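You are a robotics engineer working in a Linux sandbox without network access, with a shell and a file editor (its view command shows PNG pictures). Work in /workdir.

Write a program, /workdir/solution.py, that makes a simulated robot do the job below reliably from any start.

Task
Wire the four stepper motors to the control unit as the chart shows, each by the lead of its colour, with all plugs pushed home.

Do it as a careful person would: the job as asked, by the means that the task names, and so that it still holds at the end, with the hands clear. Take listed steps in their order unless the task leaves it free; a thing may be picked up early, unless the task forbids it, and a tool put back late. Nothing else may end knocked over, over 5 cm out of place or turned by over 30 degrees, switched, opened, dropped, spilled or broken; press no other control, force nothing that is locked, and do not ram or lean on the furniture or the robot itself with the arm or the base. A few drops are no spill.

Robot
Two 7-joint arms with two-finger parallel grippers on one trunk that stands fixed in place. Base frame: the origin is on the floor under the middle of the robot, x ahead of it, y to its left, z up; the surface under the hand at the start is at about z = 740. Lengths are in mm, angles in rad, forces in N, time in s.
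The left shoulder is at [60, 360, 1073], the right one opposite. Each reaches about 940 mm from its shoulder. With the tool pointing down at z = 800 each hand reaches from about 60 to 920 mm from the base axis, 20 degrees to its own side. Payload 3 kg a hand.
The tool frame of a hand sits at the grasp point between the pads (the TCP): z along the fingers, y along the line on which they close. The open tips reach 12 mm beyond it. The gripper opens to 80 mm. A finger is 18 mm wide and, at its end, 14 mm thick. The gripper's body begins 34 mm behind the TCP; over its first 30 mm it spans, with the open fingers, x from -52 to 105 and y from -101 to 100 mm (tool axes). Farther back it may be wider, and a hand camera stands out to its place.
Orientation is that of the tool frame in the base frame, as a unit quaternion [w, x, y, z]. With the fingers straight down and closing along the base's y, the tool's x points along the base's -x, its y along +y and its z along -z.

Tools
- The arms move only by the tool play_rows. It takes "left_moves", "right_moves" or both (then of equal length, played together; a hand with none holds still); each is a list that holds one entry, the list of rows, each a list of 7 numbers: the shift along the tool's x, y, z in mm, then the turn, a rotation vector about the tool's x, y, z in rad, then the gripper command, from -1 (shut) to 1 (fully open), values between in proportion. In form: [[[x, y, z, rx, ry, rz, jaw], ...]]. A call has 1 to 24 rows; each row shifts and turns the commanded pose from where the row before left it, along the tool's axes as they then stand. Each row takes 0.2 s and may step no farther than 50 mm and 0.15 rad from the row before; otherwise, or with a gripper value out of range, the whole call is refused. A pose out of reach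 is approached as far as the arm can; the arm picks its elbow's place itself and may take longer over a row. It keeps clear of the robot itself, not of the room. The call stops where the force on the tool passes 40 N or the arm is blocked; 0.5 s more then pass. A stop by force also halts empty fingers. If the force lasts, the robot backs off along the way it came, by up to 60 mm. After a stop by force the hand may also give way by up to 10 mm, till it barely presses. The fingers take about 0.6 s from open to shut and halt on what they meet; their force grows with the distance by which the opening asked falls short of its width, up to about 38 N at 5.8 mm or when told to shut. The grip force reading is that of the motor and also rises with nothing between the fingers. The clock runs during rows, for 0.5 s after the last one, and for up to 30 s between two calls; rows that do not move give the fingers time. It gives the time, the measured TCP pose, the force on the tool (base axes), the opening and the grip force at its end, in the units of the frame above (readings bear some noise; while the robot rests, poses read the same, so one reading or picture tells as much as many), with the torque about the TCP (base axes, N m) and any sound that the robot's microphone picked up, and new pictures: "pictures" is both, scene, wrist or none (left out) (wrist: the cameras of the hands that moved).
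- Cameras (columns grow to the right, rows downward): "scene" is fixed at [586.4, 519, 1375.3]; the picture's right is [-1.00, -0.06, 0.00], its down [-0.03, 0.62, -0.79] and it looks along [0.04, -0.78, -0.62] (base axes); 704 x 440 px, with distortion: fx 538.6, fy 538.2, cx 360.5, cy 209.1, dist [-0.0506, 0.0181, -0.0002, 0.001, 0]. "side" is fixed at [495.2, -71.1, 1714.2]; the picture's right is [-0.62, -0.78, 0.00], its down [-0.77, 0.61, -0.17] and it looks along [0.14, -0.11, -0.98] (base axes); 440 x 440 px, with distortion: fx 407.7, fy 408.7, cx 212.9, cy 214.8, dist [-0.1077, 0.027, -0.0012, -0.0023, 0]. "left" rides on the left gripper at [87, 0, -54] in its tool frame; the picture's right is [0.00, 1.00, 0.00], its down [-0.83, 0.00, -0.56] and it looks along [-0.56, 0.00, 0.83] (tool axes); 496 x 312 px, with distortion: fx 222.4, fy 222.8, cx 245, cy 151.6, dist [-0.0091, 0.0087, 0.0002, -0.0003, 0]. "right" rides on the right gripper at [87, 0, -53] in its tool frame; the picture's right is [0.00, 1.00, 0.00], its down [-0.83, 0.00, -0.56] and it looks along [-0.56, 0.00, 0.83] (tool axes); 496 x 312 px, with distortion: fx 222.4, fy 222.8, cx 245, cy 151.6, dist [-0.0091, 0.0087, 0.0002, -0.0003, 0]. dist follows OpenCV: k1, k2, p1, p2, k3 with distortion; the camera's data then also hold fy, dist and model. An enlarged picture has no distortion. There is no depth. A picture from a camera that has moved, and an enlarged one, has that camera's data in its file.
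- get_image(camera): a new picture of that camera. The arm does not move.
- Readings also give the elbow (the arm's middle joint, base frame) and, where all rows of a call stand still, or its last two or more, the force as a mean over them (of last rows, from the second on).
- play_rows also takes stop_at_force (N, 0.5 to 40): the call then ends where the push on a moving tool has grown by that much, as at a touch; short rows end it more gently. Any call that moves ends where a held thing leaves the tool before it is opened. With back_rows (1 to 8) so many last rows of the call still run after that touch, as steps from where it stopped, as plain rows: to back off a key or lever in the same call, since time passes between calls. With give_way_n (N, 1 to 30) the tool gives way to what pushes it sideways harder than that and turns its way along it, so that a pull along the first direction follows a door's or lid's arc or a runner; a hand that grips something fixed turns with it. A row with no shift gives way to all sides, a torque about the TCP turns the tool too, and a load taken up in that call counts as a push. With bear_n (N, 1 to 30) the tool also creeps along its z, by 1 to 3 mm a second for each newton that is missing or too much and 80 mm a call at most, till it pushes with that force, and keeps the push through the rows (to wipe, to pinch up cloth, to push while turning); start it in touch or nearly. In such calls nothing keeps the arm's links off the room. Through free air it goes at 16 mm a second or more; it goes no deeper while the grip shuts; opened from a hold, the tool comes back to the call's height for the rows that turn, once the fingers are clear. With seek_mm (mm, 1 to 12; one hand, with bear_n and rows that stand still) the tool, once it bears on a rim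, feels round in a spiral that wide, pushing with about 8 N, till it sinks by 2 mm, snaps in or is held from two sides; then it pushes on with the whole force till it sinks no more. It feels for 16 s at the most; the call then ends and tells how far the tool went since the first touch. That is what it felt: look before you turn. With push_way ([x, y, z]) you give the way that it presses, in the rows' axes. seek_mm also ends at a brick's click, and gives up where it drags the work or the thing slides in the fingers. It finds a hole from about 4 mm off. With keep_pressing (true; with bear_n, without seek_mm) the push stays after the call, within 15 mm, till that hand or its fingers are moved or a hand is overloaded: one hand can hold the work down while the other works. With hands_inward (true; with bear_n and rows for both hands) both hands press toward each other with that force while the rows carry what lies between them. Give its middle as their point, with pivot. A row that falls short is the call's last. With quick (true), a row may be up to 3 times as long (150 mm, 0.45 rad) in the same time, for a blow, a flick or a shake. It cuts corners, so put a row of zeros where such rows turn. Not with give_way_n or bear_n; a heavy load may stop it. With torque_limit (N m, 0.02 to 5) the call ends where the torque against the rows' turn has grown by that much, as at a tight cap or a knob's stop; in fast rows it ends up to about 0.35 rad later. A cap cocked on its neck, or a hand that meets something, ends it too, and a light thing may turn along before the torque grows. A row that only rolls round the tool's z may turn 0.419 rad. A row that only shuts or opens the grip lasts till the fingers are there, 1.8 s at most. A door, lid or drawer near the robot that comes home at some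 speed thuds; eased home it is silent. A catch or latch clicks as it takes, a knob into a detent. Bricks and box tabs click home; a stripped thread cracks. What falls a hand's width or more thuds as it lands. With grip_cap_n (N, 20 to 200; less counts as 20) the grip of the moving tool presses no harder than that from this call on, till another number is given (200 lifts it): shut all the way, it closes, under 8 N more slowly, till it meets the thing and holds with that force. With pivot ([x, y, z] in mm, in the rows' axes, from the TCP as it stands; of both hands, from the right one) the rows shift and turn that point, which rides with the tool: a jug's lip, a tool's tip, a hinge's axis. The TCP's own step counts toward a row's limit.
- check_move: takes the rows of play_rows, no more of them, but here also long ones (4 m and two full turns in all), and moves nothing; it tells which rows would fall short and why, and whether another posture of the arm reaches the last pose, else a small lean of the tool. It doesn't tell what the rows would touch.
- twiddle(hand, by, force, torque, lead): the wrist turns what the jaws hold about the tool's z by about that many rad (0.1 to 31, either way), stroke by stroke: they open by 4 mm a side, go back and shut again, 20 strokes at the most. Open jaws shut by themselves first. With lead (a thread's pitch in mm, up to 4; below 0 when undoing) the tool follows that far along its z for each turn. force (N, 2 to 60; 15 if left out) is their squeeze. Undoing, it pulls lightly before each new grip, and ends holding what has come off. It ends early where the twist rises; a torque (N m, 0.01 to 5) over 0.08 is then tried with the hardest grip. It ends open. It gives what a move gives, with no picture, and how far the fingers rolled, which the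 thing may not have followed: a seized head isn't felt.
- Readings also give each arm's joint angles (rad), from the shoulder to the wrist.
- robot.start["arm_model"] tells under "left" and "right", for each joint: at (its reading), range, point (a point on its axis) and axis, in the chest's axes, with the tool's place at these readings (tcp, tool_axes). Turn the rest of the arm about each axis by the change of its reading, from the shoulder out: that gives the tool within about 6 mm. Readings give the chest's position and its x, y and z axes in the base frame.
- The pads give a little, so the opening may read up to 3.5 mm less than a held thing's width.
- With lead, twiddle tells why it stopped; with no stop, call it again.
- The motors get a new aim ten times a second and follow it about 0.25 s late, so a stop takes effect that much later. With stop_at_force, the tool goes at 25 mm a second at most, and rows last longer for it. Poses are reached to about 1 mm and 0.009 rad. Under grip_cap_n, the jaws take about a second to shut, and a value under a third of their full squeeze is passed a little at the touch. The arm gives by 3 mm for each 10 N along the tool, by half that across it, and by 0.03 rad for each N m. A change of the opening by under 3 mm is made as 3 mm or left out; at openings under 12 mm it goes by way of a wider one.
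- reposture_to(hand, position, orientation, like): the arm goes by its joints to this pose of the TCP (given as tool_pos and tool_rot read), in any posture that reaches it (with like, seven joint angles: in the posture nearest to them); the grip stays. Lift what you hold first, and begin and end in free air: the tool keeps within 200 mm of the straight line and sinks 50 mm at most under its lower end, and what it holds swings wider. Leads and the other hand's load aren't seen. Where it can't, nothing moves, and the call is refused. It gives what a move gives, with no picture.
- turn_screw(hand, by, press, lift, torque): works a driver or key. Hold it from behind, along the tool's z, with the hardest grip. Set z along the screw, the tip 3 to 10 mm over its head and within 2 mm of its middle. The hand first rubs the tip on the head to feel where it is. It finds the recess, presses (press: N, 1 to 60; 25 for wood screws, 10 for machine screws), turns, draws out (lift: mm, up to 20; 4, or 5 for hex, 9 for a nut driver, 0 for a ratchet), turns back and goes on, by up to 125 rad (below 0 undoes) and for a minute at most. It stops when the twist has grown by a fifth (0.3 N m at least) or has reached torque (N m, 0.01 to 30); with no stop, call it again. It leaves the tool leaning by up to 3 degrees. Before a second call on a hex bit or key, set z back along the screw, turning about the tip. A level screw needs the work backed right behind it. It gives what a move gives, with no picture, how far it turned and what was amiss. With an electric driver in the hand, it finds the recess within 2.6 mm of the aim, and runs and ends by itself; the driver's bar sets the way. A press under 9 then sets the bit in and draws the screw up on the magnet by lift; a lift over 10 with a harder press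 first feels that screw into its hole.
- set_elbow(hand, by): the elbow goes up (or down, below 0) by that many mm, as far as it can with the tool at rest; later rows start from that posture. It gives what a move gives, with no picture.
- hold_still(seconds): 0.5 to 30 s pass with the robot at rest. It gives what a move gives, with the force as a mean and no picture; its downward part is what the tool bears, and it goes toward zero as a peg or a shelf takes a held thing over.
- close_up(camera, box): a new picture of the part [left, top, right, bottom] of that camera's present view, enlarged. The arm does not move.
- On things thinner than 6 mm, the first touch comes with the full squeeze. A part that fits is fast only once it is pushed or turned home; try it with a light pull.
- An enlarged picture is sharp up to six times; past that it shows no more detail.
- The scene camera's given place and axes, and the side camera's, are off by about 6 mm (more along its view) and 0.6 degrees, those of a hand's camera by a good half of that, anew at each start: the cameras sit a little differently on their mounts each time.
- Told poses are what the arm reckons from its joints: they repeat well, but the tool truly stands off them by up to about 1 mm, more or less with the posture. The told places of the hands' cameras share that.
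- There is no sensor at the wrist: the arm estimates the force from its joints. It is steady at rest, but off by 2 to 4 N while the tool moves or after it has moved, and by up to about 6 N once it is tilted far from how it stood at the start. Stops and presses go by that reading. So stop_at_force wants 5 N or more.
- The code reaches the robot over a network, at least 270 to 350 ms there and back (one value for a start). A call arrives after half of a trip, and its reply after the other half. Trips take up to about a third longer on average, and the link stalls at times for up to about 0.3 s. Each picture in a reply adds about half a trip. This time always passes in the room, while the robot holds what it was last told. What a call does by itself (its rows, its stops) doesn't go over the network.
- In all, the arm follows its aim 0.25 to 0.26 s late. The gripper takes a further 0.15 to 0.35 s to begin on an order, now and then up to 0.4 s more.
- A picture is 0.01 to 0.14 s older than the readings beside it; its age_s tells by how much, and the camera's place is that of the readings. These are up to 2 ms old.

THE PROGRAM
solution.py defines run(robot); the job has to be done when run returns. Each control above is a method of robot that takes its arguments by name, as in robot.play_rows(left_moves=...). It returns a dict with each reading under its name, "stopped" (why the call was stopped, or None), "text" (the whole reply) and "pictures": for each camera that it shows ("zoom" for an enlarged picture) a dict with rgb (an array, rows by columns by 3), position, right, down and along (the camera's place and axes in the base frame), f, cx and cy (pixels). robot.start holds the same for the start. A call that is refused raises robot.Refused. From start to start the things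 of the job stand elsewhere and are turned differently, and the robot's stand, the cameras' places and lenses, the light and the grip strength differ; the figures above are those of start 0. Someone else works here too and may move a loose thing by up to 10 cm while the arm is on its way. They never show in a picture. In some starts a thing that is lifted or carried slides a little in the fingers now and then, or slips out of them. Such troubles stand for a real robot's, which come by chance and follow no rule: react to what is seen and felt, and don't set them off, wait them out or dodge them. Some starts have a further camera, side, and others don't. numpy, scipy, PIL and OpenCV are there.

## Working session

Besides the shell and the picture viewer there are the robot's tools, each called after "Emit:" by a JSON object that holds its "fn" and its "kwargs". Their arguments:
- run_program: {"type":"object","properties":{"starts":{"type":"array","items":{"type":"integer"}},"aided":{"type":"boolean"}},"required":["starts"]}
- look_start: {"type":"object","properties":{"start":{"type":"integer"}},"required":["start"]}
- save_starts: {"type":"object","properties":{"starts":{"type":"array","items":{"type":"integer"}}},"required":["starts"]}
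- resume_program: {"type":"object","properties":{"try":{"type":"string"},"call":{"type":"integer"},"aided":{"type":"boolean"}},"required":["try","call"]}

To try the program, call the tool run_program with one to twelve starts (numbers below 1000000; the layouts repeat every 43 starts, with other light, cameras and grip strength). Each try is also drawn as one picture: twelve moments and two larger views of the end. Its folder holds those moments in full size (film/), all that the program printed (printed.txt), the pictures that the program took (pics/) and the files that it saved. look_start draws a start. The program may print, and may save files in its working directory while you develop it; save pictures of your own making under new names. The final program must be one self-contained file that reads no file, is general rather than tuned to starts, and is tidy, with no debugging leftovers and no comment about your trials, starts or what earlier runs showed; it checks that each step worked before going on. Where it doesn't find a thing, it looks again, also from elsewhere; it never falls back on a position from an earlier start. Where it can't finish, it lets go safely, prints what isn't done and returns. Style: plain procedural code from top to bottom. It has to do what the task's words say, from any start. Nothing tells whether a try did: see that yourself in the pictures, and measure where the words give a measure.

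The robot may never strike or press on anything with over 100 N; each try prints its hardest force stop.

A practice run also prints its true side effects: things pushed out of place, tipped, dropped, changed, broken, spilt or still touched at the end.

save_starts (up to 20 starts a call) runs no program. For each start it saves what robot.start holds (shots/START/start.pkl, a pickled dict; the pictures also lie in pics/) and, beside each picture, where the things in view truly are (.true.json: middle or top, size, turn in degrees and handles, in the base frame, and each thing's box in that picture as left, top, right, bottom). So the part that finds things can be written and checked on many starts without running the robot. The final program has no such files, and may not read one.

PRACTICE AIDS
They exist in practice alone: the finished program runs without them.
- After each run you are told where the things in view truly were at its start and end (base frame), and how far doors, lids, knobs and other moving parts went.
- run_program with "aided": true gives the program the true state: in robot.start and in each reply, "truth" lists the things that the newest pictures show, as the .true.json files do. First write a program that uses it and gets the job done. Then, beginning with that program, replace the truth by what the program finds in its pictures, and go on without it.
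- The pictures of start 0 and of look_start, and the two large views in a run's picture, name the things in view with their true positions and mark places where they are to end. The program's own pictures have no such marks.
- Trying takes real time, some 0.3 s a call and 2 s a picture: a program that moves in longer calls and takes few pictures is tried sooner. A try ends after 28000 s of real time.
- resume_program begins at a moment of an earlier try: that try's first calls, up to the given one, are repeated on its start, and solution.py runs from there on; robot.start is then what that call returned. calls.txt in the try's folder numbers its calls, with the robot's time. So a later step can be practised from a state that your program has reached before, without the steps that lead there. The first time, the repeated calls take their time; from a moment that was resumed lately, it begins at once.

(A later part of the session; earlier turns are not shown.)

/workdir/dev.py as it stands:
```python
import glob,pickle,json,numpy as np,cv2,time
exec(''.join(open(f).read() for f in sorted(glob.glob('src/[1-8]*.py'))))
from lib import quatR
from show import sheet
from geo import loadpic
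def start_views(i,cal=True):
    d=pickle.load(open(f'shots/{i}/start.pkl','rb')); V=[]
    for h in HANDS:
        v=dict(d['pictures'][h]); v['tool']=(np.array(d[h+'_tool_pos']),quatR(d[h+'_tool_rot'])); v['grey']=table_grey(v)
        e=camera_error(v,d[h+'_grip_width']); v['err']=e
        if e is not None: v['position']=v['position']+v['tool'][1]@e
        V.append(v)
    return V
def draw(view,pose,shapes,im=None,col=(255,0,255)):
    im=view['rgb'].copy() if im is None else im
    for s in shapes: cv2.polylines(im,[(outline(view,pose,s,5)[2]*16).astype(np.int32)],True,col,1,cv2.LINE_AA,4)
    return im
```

Emit:
{"fn": "run_program", "kwargs": {"starts": [270,313,356,399,272,315,358,401,280,323,241,284]}}

```text
start 270: the program ran to its end; ended at 893 s after 466 calls; force stops 1, the hardest at 40 N; side effects: none; picture: runs/044_start270/film.png
truly, at the start (base frame, mm): red lead middle [634.0, 235.0, 742.0]; red plug middle [608.0, 120.0, 746.0], turned 178.0 degrees; red plug middle [654.0, 118.0, 746.0], turned 178.0 degrees; green lead middle [683.0, -195.0, 742.0]; green plug middle [696.0, -77.0, 746.0], turned -17.0 degrees; green plug middle [740.0, -91.0, 746.0], turned -17.0 degrees; blue lead middle [753.0, 145.0, 742.0]; blue plug middle [705.0, 45.0, 746.0], turned 153.0 degrees; blue plug middle [746.0, 24.0, 746.0], turned 153.0 degrees; yellow lead middle [565.0, -200.0, 742.0]; yellow plug middle [588.0, -84.0, 746.0], turned -22.0 degrees; yellow plug middle [630.0, -102.0, 746.0], turned -22.0 degrees; levelling nut middle [641.0, 298.0, 747.0], turned 0.0 degrees; levelling nut middle [713.0, 310.0, 747.0], turned 0.0 degrees; levelling nut middle [641.0, 373.0, 747.0], turned 0.0 degrees
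truly, at the end (base frame, mm): red lead middle [667.0, 83.0, 765.0]; red plug middle [772.0, 36.0, 780.0], turned 91.0 degrees; red plug middle [772.0, 120.0, 780.0], turned 90.0 degrees; green lead middle [674.0, -129.0, 764.0]; green plug middle [772.0, -8.0, 780.0], turned -89.0 degrees; green plug middle [772.0, -250.0, 780.0], turned -91.0 degrees; blue lead middle [680.0, 57.0, 765.0]; blue plug middle [772.0, -52.0, 780.0], turned -91.0 degrees; blue plug middle [772.0, 190.0, 780.0], turned -90.0 degrees; yellow lead middle [659.0, -144.0, 759.0]; yellow plug middle [772.0, -96.0, 780.0], turned -90.0 degrees; yellow plug middle [772.0, -180.0, 780.0], turned -90.0 degrees; levelling nut middle [641.0, 373.0, 747.0], turned 0.0 degrees; levelling nut middle [642.0, 297.0, 747.0], turned 1.0 degrees; levelling nut middle [713.0, 385.0, 747.0], turned 0.0 degrees; levelling nut middle [713.0, 310.0, 747.0], turned 0.0 degrees
All four motors are wired, with all plugs pushed home.

start 313: the program ran to its end; ended at 834 s after 444 calls; force stops 0; side effects: none; picture: runs/044_start313/film.png
truly, at the start (base frame, mm): red lead middle [634.0, 235.0, 742.0]; red plug middle [608.0, 120.0, 746.0], turned 178.0 degrees; red plug middle [654.0, 118.0, 746.0], turned 178.0 degrees; green lead middle [683.0, -195.0, 742.0]; green plug middle [696.0, -77.0, 746.0], turned -17.0 degrees; green plug middle [740.0, -91.0, 746.0], turned -17.0 degrees; blue lead middle [753.0, 145.0, 742.0]; blue plug middle [705.0, 45.0, 746.0], turned 153.0 degrees; blue plug middle [746.0, 24.0, 746.0], turned 153.0 degrees; yellow lead middle [565.0, -200.0, 742.0]; yellow plug middle [588.0, -84.0, 746.0], turned -22.0 degrees; yellow plug middle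 [630.0, -102.0, 746.0], turned -22.0 degrees; levelling nut middle [641.0, 298.0, 747.0], turned 0.0 degrees; levelling nut middle [641.0, 373.0, 747.0], turned 0.0 degrees; levelling nut middle [713.0, 310.0, 747.0], turned 0.0 degrees; levelling nut middle [713.0, 385.0, 747.0], turned 0.0 degrees
truly, at the end (base frame, mm): red lead middle [659.0, 84.0, 759.0]; red plug middle [772.0, 36.0, 780.0], turned -90.0 degrees; red plug middle [772.0, 120.0, 780.0], turned -91.0 degrees; green lead middle [674.0, -128.0, 764.0]; green plug middle [772.0, -8.0, 780.0], turned -89.0 degrees; green plug middle [772.0, -250.0, 780.0], turned -91.0 degrees; blue lead middle [676.0, 64.0, 763.0]; blue plug middle [772.0, -52.0, 780.0], turned -91.0 degrees; blue plug middle [772.0, 190.0, 780.0], turned -89.0 degrees; yellow lead middle [659.0, -144.0, 759.0]; yellow plug middle [772.0, -96.0, 780.0], turned -90.0 degrees; yellow plug middle [772.0, -180.0, 780.0], turned -90.0 degrees; levelling nut middle [641.0, 373.0, 747.0], turned 0.0 degrees; levelling nut middle [641.0, 297.0, 747.0], turned 0.0 degrees; levelling nut middle [713.0, 385.0, 747.0], turned 0.0 degrees; levelling nut middle [713.0, 310.0, 747.0], turned 0.0 degrees
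All four motors are wired, with all plugs pushed home.

start 356: the program ran to its end; ended at 794 s after 430 calls; force stops 0; side effects: none; picture: runs/044_start356/film.png
truly, at the start (base frame, mm): red lead middle [634.0, 235.0, 742.0]; red plug middle [608.0, 120.0, 746.0], turned 178.0 degrees; red plug middle [654.0, 118.0, 746.0], turned 178.0 degrees; green lead middle [683.0, -195.0, 742.0]; green plug middle [696.0, -77.0, 746.0], turned -17.0 degrees; green plug middle [740.0, -91.0, 746.0], turned -17.0 degrees; blue lead middle [753.0, 145.0, 742.0]; blue plug middle [705.0, 45.0, 746.0], turned 153.0 degrees; blue plug middle [746.0, 24.0, 746.0], turned 153.0 degrees; yellow lead middle [565.0, -200.0, 742.0]; yellow plug middle [588.0, -84.0, 746.0], turned -22.0 degrees; yellow plug middle [630.0, -102.0, 746.0], turned -22.0 degrees; levelling nut middle [641.0, 298.0, 747.0], turned 0.0 degrees; levelling nut middle [713.0, 310.0, 747.0], turned 0.0 degrees; levelling nut middle [641.0, 373.0, 747.0], turned 0.0 degrees; levelling nut middle [713.0, 385.0, 747.0], turned 0.0 degrees
truly, at the end (base frame, mm): red lead middle [659.0, 84.0, 759.0]; red plug middle [772.0, 36.0, 780.0], turned -89.0 degrees; red plug middle [772.0, 120.0, 780.0], turned -90.0 degrees; green lead middle [674.0, -128.0, 764.0]; green plug middle [772.0, -8.0, 780.0], turned -89.0 degrees; green plug middle [772.0, -250.0, 780.0], turned -91.0 degrees; blue lead middle [675.0, 66.0, 763.0]; blue plug middle [772.0, -51.0, 780.0], turned -92.0 degrees; blue plug middle [772.0, 190.0, 780.0], turned -90.0 degrees; yellow lead middle [659.0, -144.0, 759.0]; yellow plug middle [772.0, -96.0, 780.0], turned -90.0 degrees; yellow plug middle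 [772.0, -180.0, 780.0], turned -89.0 degrees; levelling nut middle [641.0, 373.0, 747.0], turned 0.0 degrees; levelling nut middle [642.0, 297.0, 747.0], turned -4.0 degrees; levelling nut middle [713.0, 385.0, 747.0], turned 0.0 degrees; levelling nut middle [713.0, 310.0, 747.0], turned 0.0 degrees
All four motors are wired, with all plugs pushed home.

start 399: the program ran to its end; ended at 823 s after 450 calls; force stops 0; side effects: none; picture: runs/044_start399/film.png
truly, at the start (base frame, mm): red lead middle [634.0, 235.0, 742.0]; red plug middle [608.0, 120.0, 746.0], turned 178.0 degrees; red plug middle [654.0, 118.0, 746.0], turned 178.0 degrees; green lead middle [683.0, -195.0, 742.0]; green plug middle [696.0, -77.0, 746.0], turned -17.0 degrees; green plug middle [740.0, -91.0, 746.0], turned -17.0 degrees; blue lead middle [753.0, 145.0, 742.0]; blue plug middle [705.0, 45.0, 746.0], turned 153.0 degrees; blue plug middle [746.0, 24.0, 746.0], turned 153.0 degrees; yellow lead middle [565.0, -200.0, 742.0]; yellow plug middle [588.0, -84.0, 746.0], turned -22.0 degrees; yellow plug middle [630.0, -102.0, 746.0], turned -22.0 degrees; levelling nut middle [641.0, 298.0, 747.0], turned 0.0 degrees; levelling nut middle [641.0, 373.0, 747.0], turned 0.0 degrees; levelling nut middle [713.0, 310.0, 747.0], turned 0.0 degrees; levelling nut middle [713.0, 385.0, 747.0], turned 0.0 degrees
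truly, at the end (base frame, mm): red lead middle [659.0, 84.0, 759.0]; red plug middle [772.0, 36.0, 780.0], turned -90.0 degrees; red plug middle [772.0, 120.0, 780.0], turned -91.0 degrees; green lead middle [674.0, -128.0, 763.0]; green plug middle [772.0, -8.0, 780.0], turned -90.0 degrees; green plug middle [772.0, -250.0, 780.0], turned -91.0 degrees; blue lead middle [676.0, 64.0, 762.0]; blue plug middle [772.0, -52.0, 780.0], turned -90.0 degrees; blue plug middle [772.0, 190.0, 780.0], turned -90.0 degrees; yellow lead middle [659.0, -143.0, 759.0]; yellow plug middle [772.0, -96.0, 780.0], turned -90.0 degrees; yellow plug middle [772.0, -180.0, 780.0], turned -90.0 degrees; levelling nut middle [641.0, 373.0, 747.0], turned 0.0 degrees; levelling nut middle [642.0, 298.0, 747.0], turned 0.0 degrees; levelling nut middle [713.0, 385.0, 747.0], turned 0.0 degrees; levelling nut middle [713.0, 310.0, 747.0], turned 0.0 degrees
All four motors are wired, with all plugs pushed home.

start 272: the program ran to its end; ended at 949 s after 484 calls; force stops 0; side effects: none; picture: runs/044_start272/film.png
truly, at the start (base frame, mm): red lead middle [670.0, 254.0, 742.0]; red plug middle [671.0, 136.0, 746.0], turned -168.0 degrees; red plug middle [716.0, 145.0, 746.0], turned -168.0 degrees; green lead middle [721.0, -238.0, 742.0]; green plug middle [717.0, -137.0, 746.0], turned -19.0 degrees; green plug middle [743.0, -112.0, 746.0], turned 0.0 degrees; blue lead middle [729.0, 140.0, 744.0]; blue plug middle [677.0, 36.0, 746.0], turned 164.0 degrees; blue plug middle [721.0, 24.0, 746.0], turned 164.0 degrees; yellow lead middle [671.0, -205.0, 744.0]; yellow plug middle [603.0, -107.0, 746.0], turned 24.0 degrees; yellow plug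 middle [646.0, -92.0, 746.0], turned 26.0 degrees; levelling nut middle [641.0, 298.0, 747.0], turned 0.0 degrees; levelling nut middle [713.0, 310.0, 747.0], turned 0.0 degrees; levelling nut middle [641.0, 373.0, 747.0], turned 0.0 degrees; linear bearing middle [789.0, 315.0, 751.0], turned -90.0 degrees
truly, at the end (base frame, mm): red lead middle [659.0, 85.0, 760.0]; red plug middle [772.0, 36.0, 780.0], turned -90.0 degrees; red plug middle [772.0, 120.0, 780.0], turned -90.0 degrees; green lead middle [673.0, -129.0, 765.0]; green plug middle [772.0, -8.0, 780.0], turned -89.0 degrees; green plug middle [772.0, -250.0, 780.0], turned -90.0 degrees; blue lead middle [674.0, 74.0, 762.0]; blue plug middle [772.0, -52.0, 780.0], turned -91.0 degrees; blue plug middle [772.0, 190.0, 780.0], turned -89.0 degrees; yellow lead middle [659.0, -143.0, 759.0]; yellow plug middle [772.0, -96.0, 780.0], turned -90.0 degrees; yellow plug middle [772.0, -180.0, 780.0], turned -90.0 degrees; levelling nut middle [641.0, 373.0, 747.0], turned 0.0 degrees; levelling nut middle [713.0, 385.0, 747.0], turned 0.0 degrees; levelling nut middle [673.0, 247.0, 747.0], turned 26.0 degrees; levelling nut middle [713.0, 310.0, 747.0], turned 0.0 degrees
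All four motors are wired, with all plugs pushed home.

start 315: the program ran to its end; ended at 884 s after 443 calls; force stops 0; side effects: none; picture: runs/044_start315/film.png
truly, at the start (base frame, mm): red lead middle [670.0, 254.0, 742.0]; red plug middle [671.0, 136.0, 746.0], turned -168.0 degrees; red plug middle [716.0, 145.0, 746.0], turned -168.0 degrees; green lead middle [721.0, -238.0, 742.0]; green plug middle [717.0, -137.0, 746.0], turned -19.0 degrees; green plug middle [743.0, -112.0, 746.0], turned 0.0 degrees; blue lead middle [729.0, 140.0, 744.0]; blue plug middle [677.0, 36.0, 746.0], turned 164.0 degrees; blue plug middle [721.0, 24.0, 746.0], turned 164.0 degrees; yellow lead middle [671.0, -205.0, 744.0]; yellow plug middle [603.0, -107.0, 746.0], turned 24.0 degrees; yellow plug middle [646.0, -92.0, 746.0], turned 26.0 degrees; levelling nut middle [641.0, 298.0, 747.0], turned 0.0 degrees; levelling nut middle [641.0, 373.0, 747.0], turned 0.0 degrees; levelling nut middle [713.0, 310.0, 747.0], turned 0.0 degrees; levelling nut middle [713.0, 385.0, 747.0], turned 0.0 degrees
truly, at the end (base frame, mm): red lead middle [660.0, 87.0, 760.0]; red plug middle [772.0, 36.0, 780.0], turned -90.0 degrees; red plug middle [772.0, 120.0, 780.0], turned -90.0 degrees; green lead middle [673.0, -127.0, 765.0]; green plug middle [772.0, -8.0, 780.0], turned -90.0 degrees; green plug middle [772.0, -249.0, 780.0], turned -91.0 degrees; blue lead middle [674.0, 74.0, 762.0]; blue plug middle [772.0, -52.0, 780.0], turned -91.0 degrees; blue plug middle [772.0, 190.0, 781.0], turned -90.0 degrees; yellow lead middle [659.0, -144.0, 760.0]; yellow plug middle [771.0, -96.0, 781.0], turned -90.0 degrees; yellow plug middle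 [772.0, -180.0, 780.0], turned -90.0 degrees; levelling nut middle [641.0, 373.0, 747.0], turned 0.0 degrees; levelling nut middle [656.0, 254.0, 747.0], turned 45.0 degrees; levelling nut middle [713.0, 385.0, 747.0], turned 0.0 degrees; levelling nut middle [713.0, 310.0, 747.0], turned 0.0 degrees
All four motors are wired, with all plugs pushed home.

start 358: the program ran to its end; ended at 1064 s after 535 calls; force stops 1, the hardest at 43 N; side effects: none; picture: runs/044_start358/film.png
truly, at the start (base frame, mm): red lead middle [670.0, 254.0, 742.0]; red plug middle [671.0, 136.0, 746.0], turned -168.0 degrees; red plug middle [716.0, 145.0, 746.0], turned -168.0 degrees; green lead middle [721.0, -238.0, 742.0]; green plug middle [717.0, -137.0, 746.0], turned -19.0 degrees; green plug middle [743.0, -112.0, 746.0], turned 0.0 degrees; blue lead middle [729.0, 140.0, 744.0]; blue plug middle [677.0, 36.0, 746.0], turned 164.0 degrees; blue plug middle [721.0, 24.0, 746.0], turned 164.0 degrees; yellow lead middle [671.0, -205.0, 744.0]; yellow plug middle [603.0, -107.0, 746.0], turned 24.0 degrees; yellow plug middle [646.0, -92.0, 746.0], turned 26.0 degrees; levelling nut middle [641.0, 298.0, 747.0], turned 0.0 degrees; levelling nut middle [641.0, 373.0, 747.0], turned 0.0 degrees; levelling nut middle [713.0, 310.0, 747.0], turned 0.0 degrees; levelling nut middle [713.0, 385.0, 747.0], turned 0.0 degrees
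truly, at the end (base frame, mm): red lead middle [667.0, 76.0, 765.0]; red plug middle [772.0, 36.0, 780.0], turned 90.0 degrees; red plug middle [772.0, 120.0, 780.0], turned 90.0 degrees; green lead middle [673.0, -129.0, 766.0]; green plug middle [772.0, -8.0, 780.0], turned -89.0 degrees; green plug middle [772.0, -250.0, 780.0], turned -91.0 degrees; blue lead middle [673.0, 74.0, 765.0]; blue plug middle [772.0, -52.0, 780.0], turned -91.0 degrees; blue plug middle [772.0, 190.0, 780.0], turned -89.0 degrees; yellow lead middle [659.0, -143.0, 759.0]; yellow plug middle [772.0, -96.0, 780.0], turned -90.0 degrees; yellow plug middle [772.0, -180.0, 780.0], turned -89.0 degrees; levelling nut middle [641.0, 373.0, 747.0], turned 0.0 degrees; levelling nut middle [713.0, 385.0, 747.0], turned 0.0 degrees; levelling nut middle [677.0, 261.0, 747.0], turned 14.0 degrees; levelling nut middle [713.0, 310.0, 747.0], turned 0.0 degrees
All four motors are wired, with all plugs pushed home.

start 401: the program ran to its end; ended at 838 s after 415 calls; force stops 0; side effects: none; picture: runs/044_start401/film.png
truly, at the start (base frame, mm): red lead middle [670.0, 254.0, 742.0]; red plug middle [671.0, 136.0, 746.0], turned -168.0 degrees; red plug middle [716.0, 145.0, 746.0], turned -168.0 degrees; green lead middle [721.0, -238.0, 742.0]; green plug middle [717.0, -137.0, 746.0], turned -19.0 degrees; green plug middle [743.0, -112.0, 746.0], turned 0.0 degrees; blue lead middle [729.0, 140.0, 744.0]; blue plug middle [677.0, 36.0, 746.0], turned 164.0 degrees; blue plug middle [721.0, 24.0, 746.0], turned 164.0 degrees; yellow lead middle [671.0, -205.0, 744.0]; yellow plug middle [603.0, -107.0, 746.0], turned 24.0 degrees; yellow plug middle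 [646.0, -92.0, 746.0], turned 26.0 degrees; levelling nut middle [641.0, 298.0, 747.0], turned 0.0 degrees; levelling nut middle [713.0, 310.0, 747.0], turned 0.0 degrees; levelling nut middle [641.0, 373.0, 747.0], turned 0.0 degrees; levelling nut middle [713.0, 385.0, 747.0], turned 0.0 degrees
truly, at the end (base frame, mm): red lead middle [660.0, 87.0, 760.0]; red plug middle [772.0, 36.0, 780.0], turned -89.0 degrees; red plug middle [772.0, 120.0, 780.0], turned -90.0 degrees; green lead middle [674.0, -128.0, 765.0]; green plug middle [772.0, -8.0, 780.0], turned -90.0 degrees; green plug middle [772.0, -250.0, 780.0], turned -91.0 degrees; blue lead middle [674.0, 72.0, 762.0]; blue plug middle [772.0, -52.0, 780.0], turned -90.0 degrees; blue plug middle [772.0, 190.0, 780.0], turned -90.0 degrees; yellow lead middle [659.0, -144.0, 760.0]; yellow plug middle [772.0, -96.0, 780.0], turned -90.0 degrees; yellow plug middle [772.0, -180.0, 780.0], turned -89.0 degrees; levelling nut middle [641.0, 373.0, 747.0], turned 0.0 degrees; levelling nut middle [713.0, 385.0, 747.0], turned 0.0 degrees; levelling nut middle [713.0, 310.0, 747.0], turned 0.0 degrees; levelling nut middle [657.0, 224.0, 747.0], turned -17.0 degrees
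All four motors are wired, with all plugs pushed home.

start 280: the program ran to its end; ended at 683 s after 369 calls; force stops 0; side effects: none; picture: runs/044_start280/film.png
truly, at the start (base frame, mm): red lead middle [619.0, 210.0, 747.0]; red plug middle [586.0, 95.0, 746.0], turned 172.0 degrees; red plug middle [629.0, 95.0, 746.0], turned 172.0 degrees; green lead middle [754.0, -255.0, 742.0]; green plug middle [699.0, -157.0, 746.0], turned 29.0 degrees; green plug middle [739.0, -135.0, 746.0], turned 29.0 degrees; blue lead middle [685.0, 119.0, 742.0]; blue plug middle [656.0, 9.0, 746.0], turned 178.0 degrees; blue plug middle [688.0, -1.0, 746.0], turned 173.0 degrees; yellow lead middle [638.0, -191.0, 742.0]; yellow plug middle [585.0, -85.0, 746.0], turned 15.0 degrees; yellow plug middle [630.0, -73.0, 746.0], turned 15.0 degrees; levelling nut middle [641.0, 298.0, 747.0], turned 0.0 degrees; levelling nut middle [641.0, 373.0, 747.0], turned 0.0 degrees; levelling nut middle [713.0, 310.0, 747.0], turned 0.0 degrees; levelling nut middle [713.0, 385.0, 747.0], turned 0.0 degrees
truly, at the end (base frame, mm): red lead middle [660.0, 85.0, 759.0]; red plug middle [772.0, 36.0, 780.0], turned -89.0 degrees; red plug middle [772.0, 120.0, 780.0], turned -90.0 degrees; green lead middle [674.0, -124.0, 767.0]; green plug middle [772.0, -8.0, 780.0], turned -89.0 degrees; green plug middle [772.0, -250.0, 780.0], turned -90.0 degrees; blue lead middle [675.0, 68.0, 761.0]; blue plug middle [772.0, -52.0, 780.0], turned -90.0 degrees; blue plug middle [772.0, 190.0, 780.0], turned -89.0 degrees; yellow lead middle [660.0, -149.0, 761.0]; yellow plug middle [772.0, -96.0, 780.0], turned -89.0 degrees; yellow plug middle [772.0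, -180.0, 780.0], turned -90.0 degrees; levelling nut middle [641.0, 373.0, 747.0], turned 0.0 degrees; levelling nut middle [641.0, 298.0, 747.0], turned 0.0 degrees; levelling nut middle [713.0, 385.0, 747.0], turned 0.0 degrees; levelling nut middle [713.0, 310.0, 747.0], turned 0.0 degrees
All four motors are wired, with all plugs pushed home.

start 323: the program ran to its end; ended at 850 s after 444 calls; force stops 0; side effects: none; picture: runs/044_start323/film.png
truly, at the start (base frame, mm): red lead middle [619.0, 210.0, 747.0]; red plug middle [586.0, 95.0, 746.0], turned 172.0 degrees; red plug middle [629.0, 95.0, 746.0], turned 172.0 degrees; green lead middle [754.0, -255.0, 742.0]; green plug middle [699.0, -157.0, 746.0], turned 29.0 degrees; green plug middle [739.0, -135.0, 746.0], turned 29.0 degrees; blue lead middle [685.0, 119.0, 742.0]; blue plug middle [656.0, 9.0, 746.0], turned 178.0 degrees; blue plug middle [688.0, -1.0, 746.0], turned 173.0 degrees; yellow lead middle [638.0, -191.0, 742.0]; yellow plug middle [585.0, -85.0, 746.0], turned 15.0 degrees; yellow plug middle [630.0, -73.0, 746.0], turned 15.0 degrees; levelling nut middle [641.0, 298.0, 747.0], turned 0.0 degrees; levelling nut middle [641.0, 373.0, 747.0], turned 0.0 degrees; levelling nut middle [713.0, 310.0, 747.0], turned 0.0 degrees; levelling nut middle [713.0, 385.0, 747.0], turned 0.0 degrees
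truly, at the end (base frame, mm): red lead middle [659.0, 81.0, 761.0]; red plug middle [772.0, 36.0, 780.0], turned -90.0 degrees; red plug middle [772.0, 120.0, 780.0], turned -90.0 degrees; green lead middle [685.0, -135.0, 766.0]; green plug middle [772.0, -8.0, 780.0], turned -89.0 degrees; green plug middle [772.0, -250.0, 780.0], turned -90.0 degrees; blue lead middle [695.0, 37.0, 772.0]; blue plug middle [772.0, -52.0, 780.0], turned -89.0 degrees; blue plug middle [772.0, 190.0, 780.0], turned -89.0 degrees; yellow lead middle [661.0, -127.0, 760.0]; yellow plug middle [772.0, -96.0, 780.0], turned -90.0 degrees; yellow plug middle [772.0, -180.0, 780.0], turned -90.0 degrees; levelling nut middle [641.0, 373.0, 747.0], turned 0.0 degrees; levelling nut middle [641.0, 298.0, 747.0], turned 0.0 degrees; levelling nut middle [713.0, 385.0, 747.0], turned 0.0 degrees; levelling nut middle [713.0, 310.0, 747.0], turned 0.0 degrees
All four motors are wired, with all plugs pushed home.

start 241: the program ran to its end; ended at 757 s after 416 calls; force stops 0; side effects: none; picture: runs/044_start241/film.png
truly, at the start (base frame, mm): red lead middle [647.0, 95.0, 742.0]; red plug middle [619.0, -19.0, 746.0], turned 178.0 degrees; red plug middle [665.0, -21.0, 746.0], turned 178.0 degrees; green lead middle [728.0, -238.0, 742.0]; green plug middle [711.0, -122.0, 746.0], turned -4.0 degrees; green plug middle [757.0, -121.0, 746.0], turned -5.0 degrees; blue lead middle [748.0, 134.0, 742.0]; blue plug middle [708.0, 23.0, 746.0], turned 172.0 degrees; blue plug middle [753.0, 16.0, 746.0], turned 171.0 degrees; yellow lead middle [641.0, -280.0, 742.0]; yellow plug middle [601.0, -159.0, 746.0], turned 16.0 degrees; yellow plug middle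 [646.0, -174.0, 746.0], turned 15.0 degrees; levelling nut middle [641.0, 248.0, 747.0], turned 0.0 degrees; levelling nut middle [713.0, 260.0, 747.0], turned 0.0 degrees; levelling nut middle [641.0, 323.0, 747.0], turned 0.0 degrees; linear bearing middle [789.0, 265.0, 751.0], turned -90.0 degrees
truly, at the end (base frame, mm): red lead middle [659.0, 33.0, 759.0]; red plug middle [772.0, -14.0, 780.0], turned -90.0 degrees; red plug middle [772.0, 70.0, 780.0], turned -90.0 degrees; green lead middle [674.0, -178.0, 764.0]; green plug middle [772.0, -58.0, 780.0], turned -89.0 degrees; green plug middle [772.0, -300.0, 780.0], turned -91.0 degrees; blue lead middle [674.0, 22.0, 766.0]; blue plug middle [772.0, -102.0, 780.0], turned -90.0 degrees; blue plug middle [772.0, 140.0, 780.0], turned -89.0 degrees; yellow lead middle [659.0, -195.0, 759.0]; yellow plug middle [772.0, -146.0, 780.0], turned -89.0 degrees; yellow plug middle [772.0, -230.0, 780.0], turned -89.0 degrees; levelling nut middle [641.0, 323.0, 747.0], turned 0.0 degrees; levelling nut middle [641.0, 248.0, 747.0], turned 0.0 degrees; levelling nut middle [713.0, 335.0, 747.0], turned 0.0 degrees; levelling nut middle [713.0, 260.0, 747.0], turned 0.0 degrees
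All four motors are wired, with all plugs pushed home.

start 284: the program ran to its end; ended at 772 s after 416 calls; force stops 0; side effects: none; picture: runs/044_start284/film.png
truly, at the start (base frame, mm): red lead middle [647.0, 95.0, 742.0]; red plug middle [619.0, -19.0, 746.0], turned 178.0 degrees; red plug middle [665.0, -21.0, 746.0], turned 178.0 degrees; green lead middle [728.0, -238.0, 742.0]; green plug middle [711.0, -122.0, 746.0], turned -4.0 degrees; green plug middle [757.0, -121.0, 746.0], turned -5.0 degrees; blue lead middle [748.0, 134.0, 742.0]; blue plug middle [708.0, 23.0, 746.0], turned 172.0 degrees; blue plug middle [753.0, 16.0, 746.0], turned 171.0 degrees; yellow lead middle [641.0, -280.0, 742.0]; yellow plug middle [601.0, -159.0, 746.0], turned 16.0 degrees; yellow plug middle [646.0, -174.0, 746.0], turned 15.0 degrees; levelling nut middle [641.0, 248.0, 747.0], turned 0.0 degrees; levelling nut middle [713.0, 260.0, 747.0], turned 0.0 degrees; levelling nut middle [641.0, 323.0, 747.0], turned 0.0 degrees; levelling nut middle [713.0, 335.0, 747.0], turned 0.0 degrees
truly, at the end (base frame, mm): red lead middle [659.0, 35.0, 760.0]; red plug middle [772.0, -14.0, 781.0], turned -91.0 degrees; red plug middle [772.0, 70.0, 780.0], turned -90.0 degrees; green lead middle [674.0, -178.0, 764.0]; green plug middle [772.0, -58.0, 780.0], turned -90.0 degrees; green plug middle [772.0, -300.0, 780.0], turned -91.0 degrees; blue lead middle [674.0, 18.0, 764.0]; blue plug middle [772.0, -102.0, 780.0], turned -91.0 degrees; blue plug middle [772.0, 140.0, 780.0], turned -89.0 degrees; yellow lead middle [659.0, -195.0, 759.0]; yellow plug middle [772.0, -146.0, 780.0], turned -90.0 degrees; yellow plug middle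 [772.0, -230.0, 780.0], turned -90.0 degrees; levelling nut middle [641.0, 323.0, 747.0], turned 0.0 degrees; levelling nut middle [641.0, 248.0, 747.0], turned 0.0 degrees; levelling nut middle [713.0, 335.0, 747.0], turned 0.0 degrees; levelling nut middle [713.0, 260.0, 747.0], turned 0.0 degrees
All four motors are wired, with all plugs pushed home.
```

```bash
cd /workdir; python3 lg.py 044 270 358 401 272 315 | cut -c1-210 | grep -i "####\|red\|STOP"; OMP_NUM_THREADS=1 python3 t4.py 044 401:5 401:6 401:7 358:6 358:7 358:8 270:3 270:4 270:5
```

```text
#### 270
2 Yr; 3 drag red X left 22.6 (7, 239, 50, 35, 55.0, '(-118 99 6|-76 0 0)') | SNAG [0. 0.65]
4 plug red X left 10.3 SIDE(-120 126 6|-70 0 90) | tipped [-0.9 -0.3 0. ]
10 plug blue Z left 1.6 | STOP 627.7 (left hand): the force on the tool passed its limit at 40 N (the readings are from after the stop); seated 0.4
13 M4r; #### 358
0 Er; 1 plug blue M3 left 18.5 | STOP 142.7 (left hand): the force on the tool passed its limit at 43 N (the readings are from after the stop); | push 4.0 False True [ 0.2 0.2 -0. ] [-6.3 2.6 1.7] seated 0.4
4 drag red X left 24.1 (7, 239, 130, 0, 55.0, '(-113 45 6|-69 0 0)')
5 drag red X left 23.2 (4, 90, 85, 0, 10.0, '(-96 147 6|-45 0 0)')
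6 plug red X left 10.3 SIDE(-99 129 5|-48 -1 90) | tipped [-0.7 -0.7 0. ]
10 plug green M2 right 16.5 | enter [-12.7 -0.1 0.1] False -9.3 [-1.1 -2.3 0.3] seek | stops so far: 1, the hardest at 43 N seated 0.0
14 drag red M1 left 92.0 (9, 150, 50, 35, 10.0, '(-109 81 6|-100 0 0)')
15 M1l; 16 M4r; #### 401
4 drag red X left 24.8 (8, 239, 130, -35, 55.0, '(-166 38 6|-90 0 0)')
11 M4r; #### 272
4 drag red X left 24.1 (7, 239, 130, 0, 55.0, '(-116 43 6|-71 0 0)')
5 drag red X left 23.2 (5, 239, 50, -35, 10.0, '(-162 1 6|-86 0 0)')
6 drag red X right 22.2 (5, 59, 50, 0, 10.0, '(-112 59 6|-75 0 0)')
12 M4r; 13 drag red M1 right 91.4 (7, 239, 50, -35, 10.0, '(-151 -3 6|-65 0 0)')
14 plug red M1 left 90.5 | enter [-12.5 0.6 0.3] False -9.8 [-2.1 -0.3 1.3] seek | heard: snap seated -1.0
#### 315
4 drag red X left 24.8 (8, 239, 130, -35, 55.0, '(-159 38 6|-87 0 0)')
5 plug red X left 11.7 SIDE(-101 71 10|-57 -8 87) | tipped [ 0.8 0.5 -0. ]
6 plug red X left 18.2 | grasp 18.1 (-103 88 13|-72 -14 -0) seated 0.6
```

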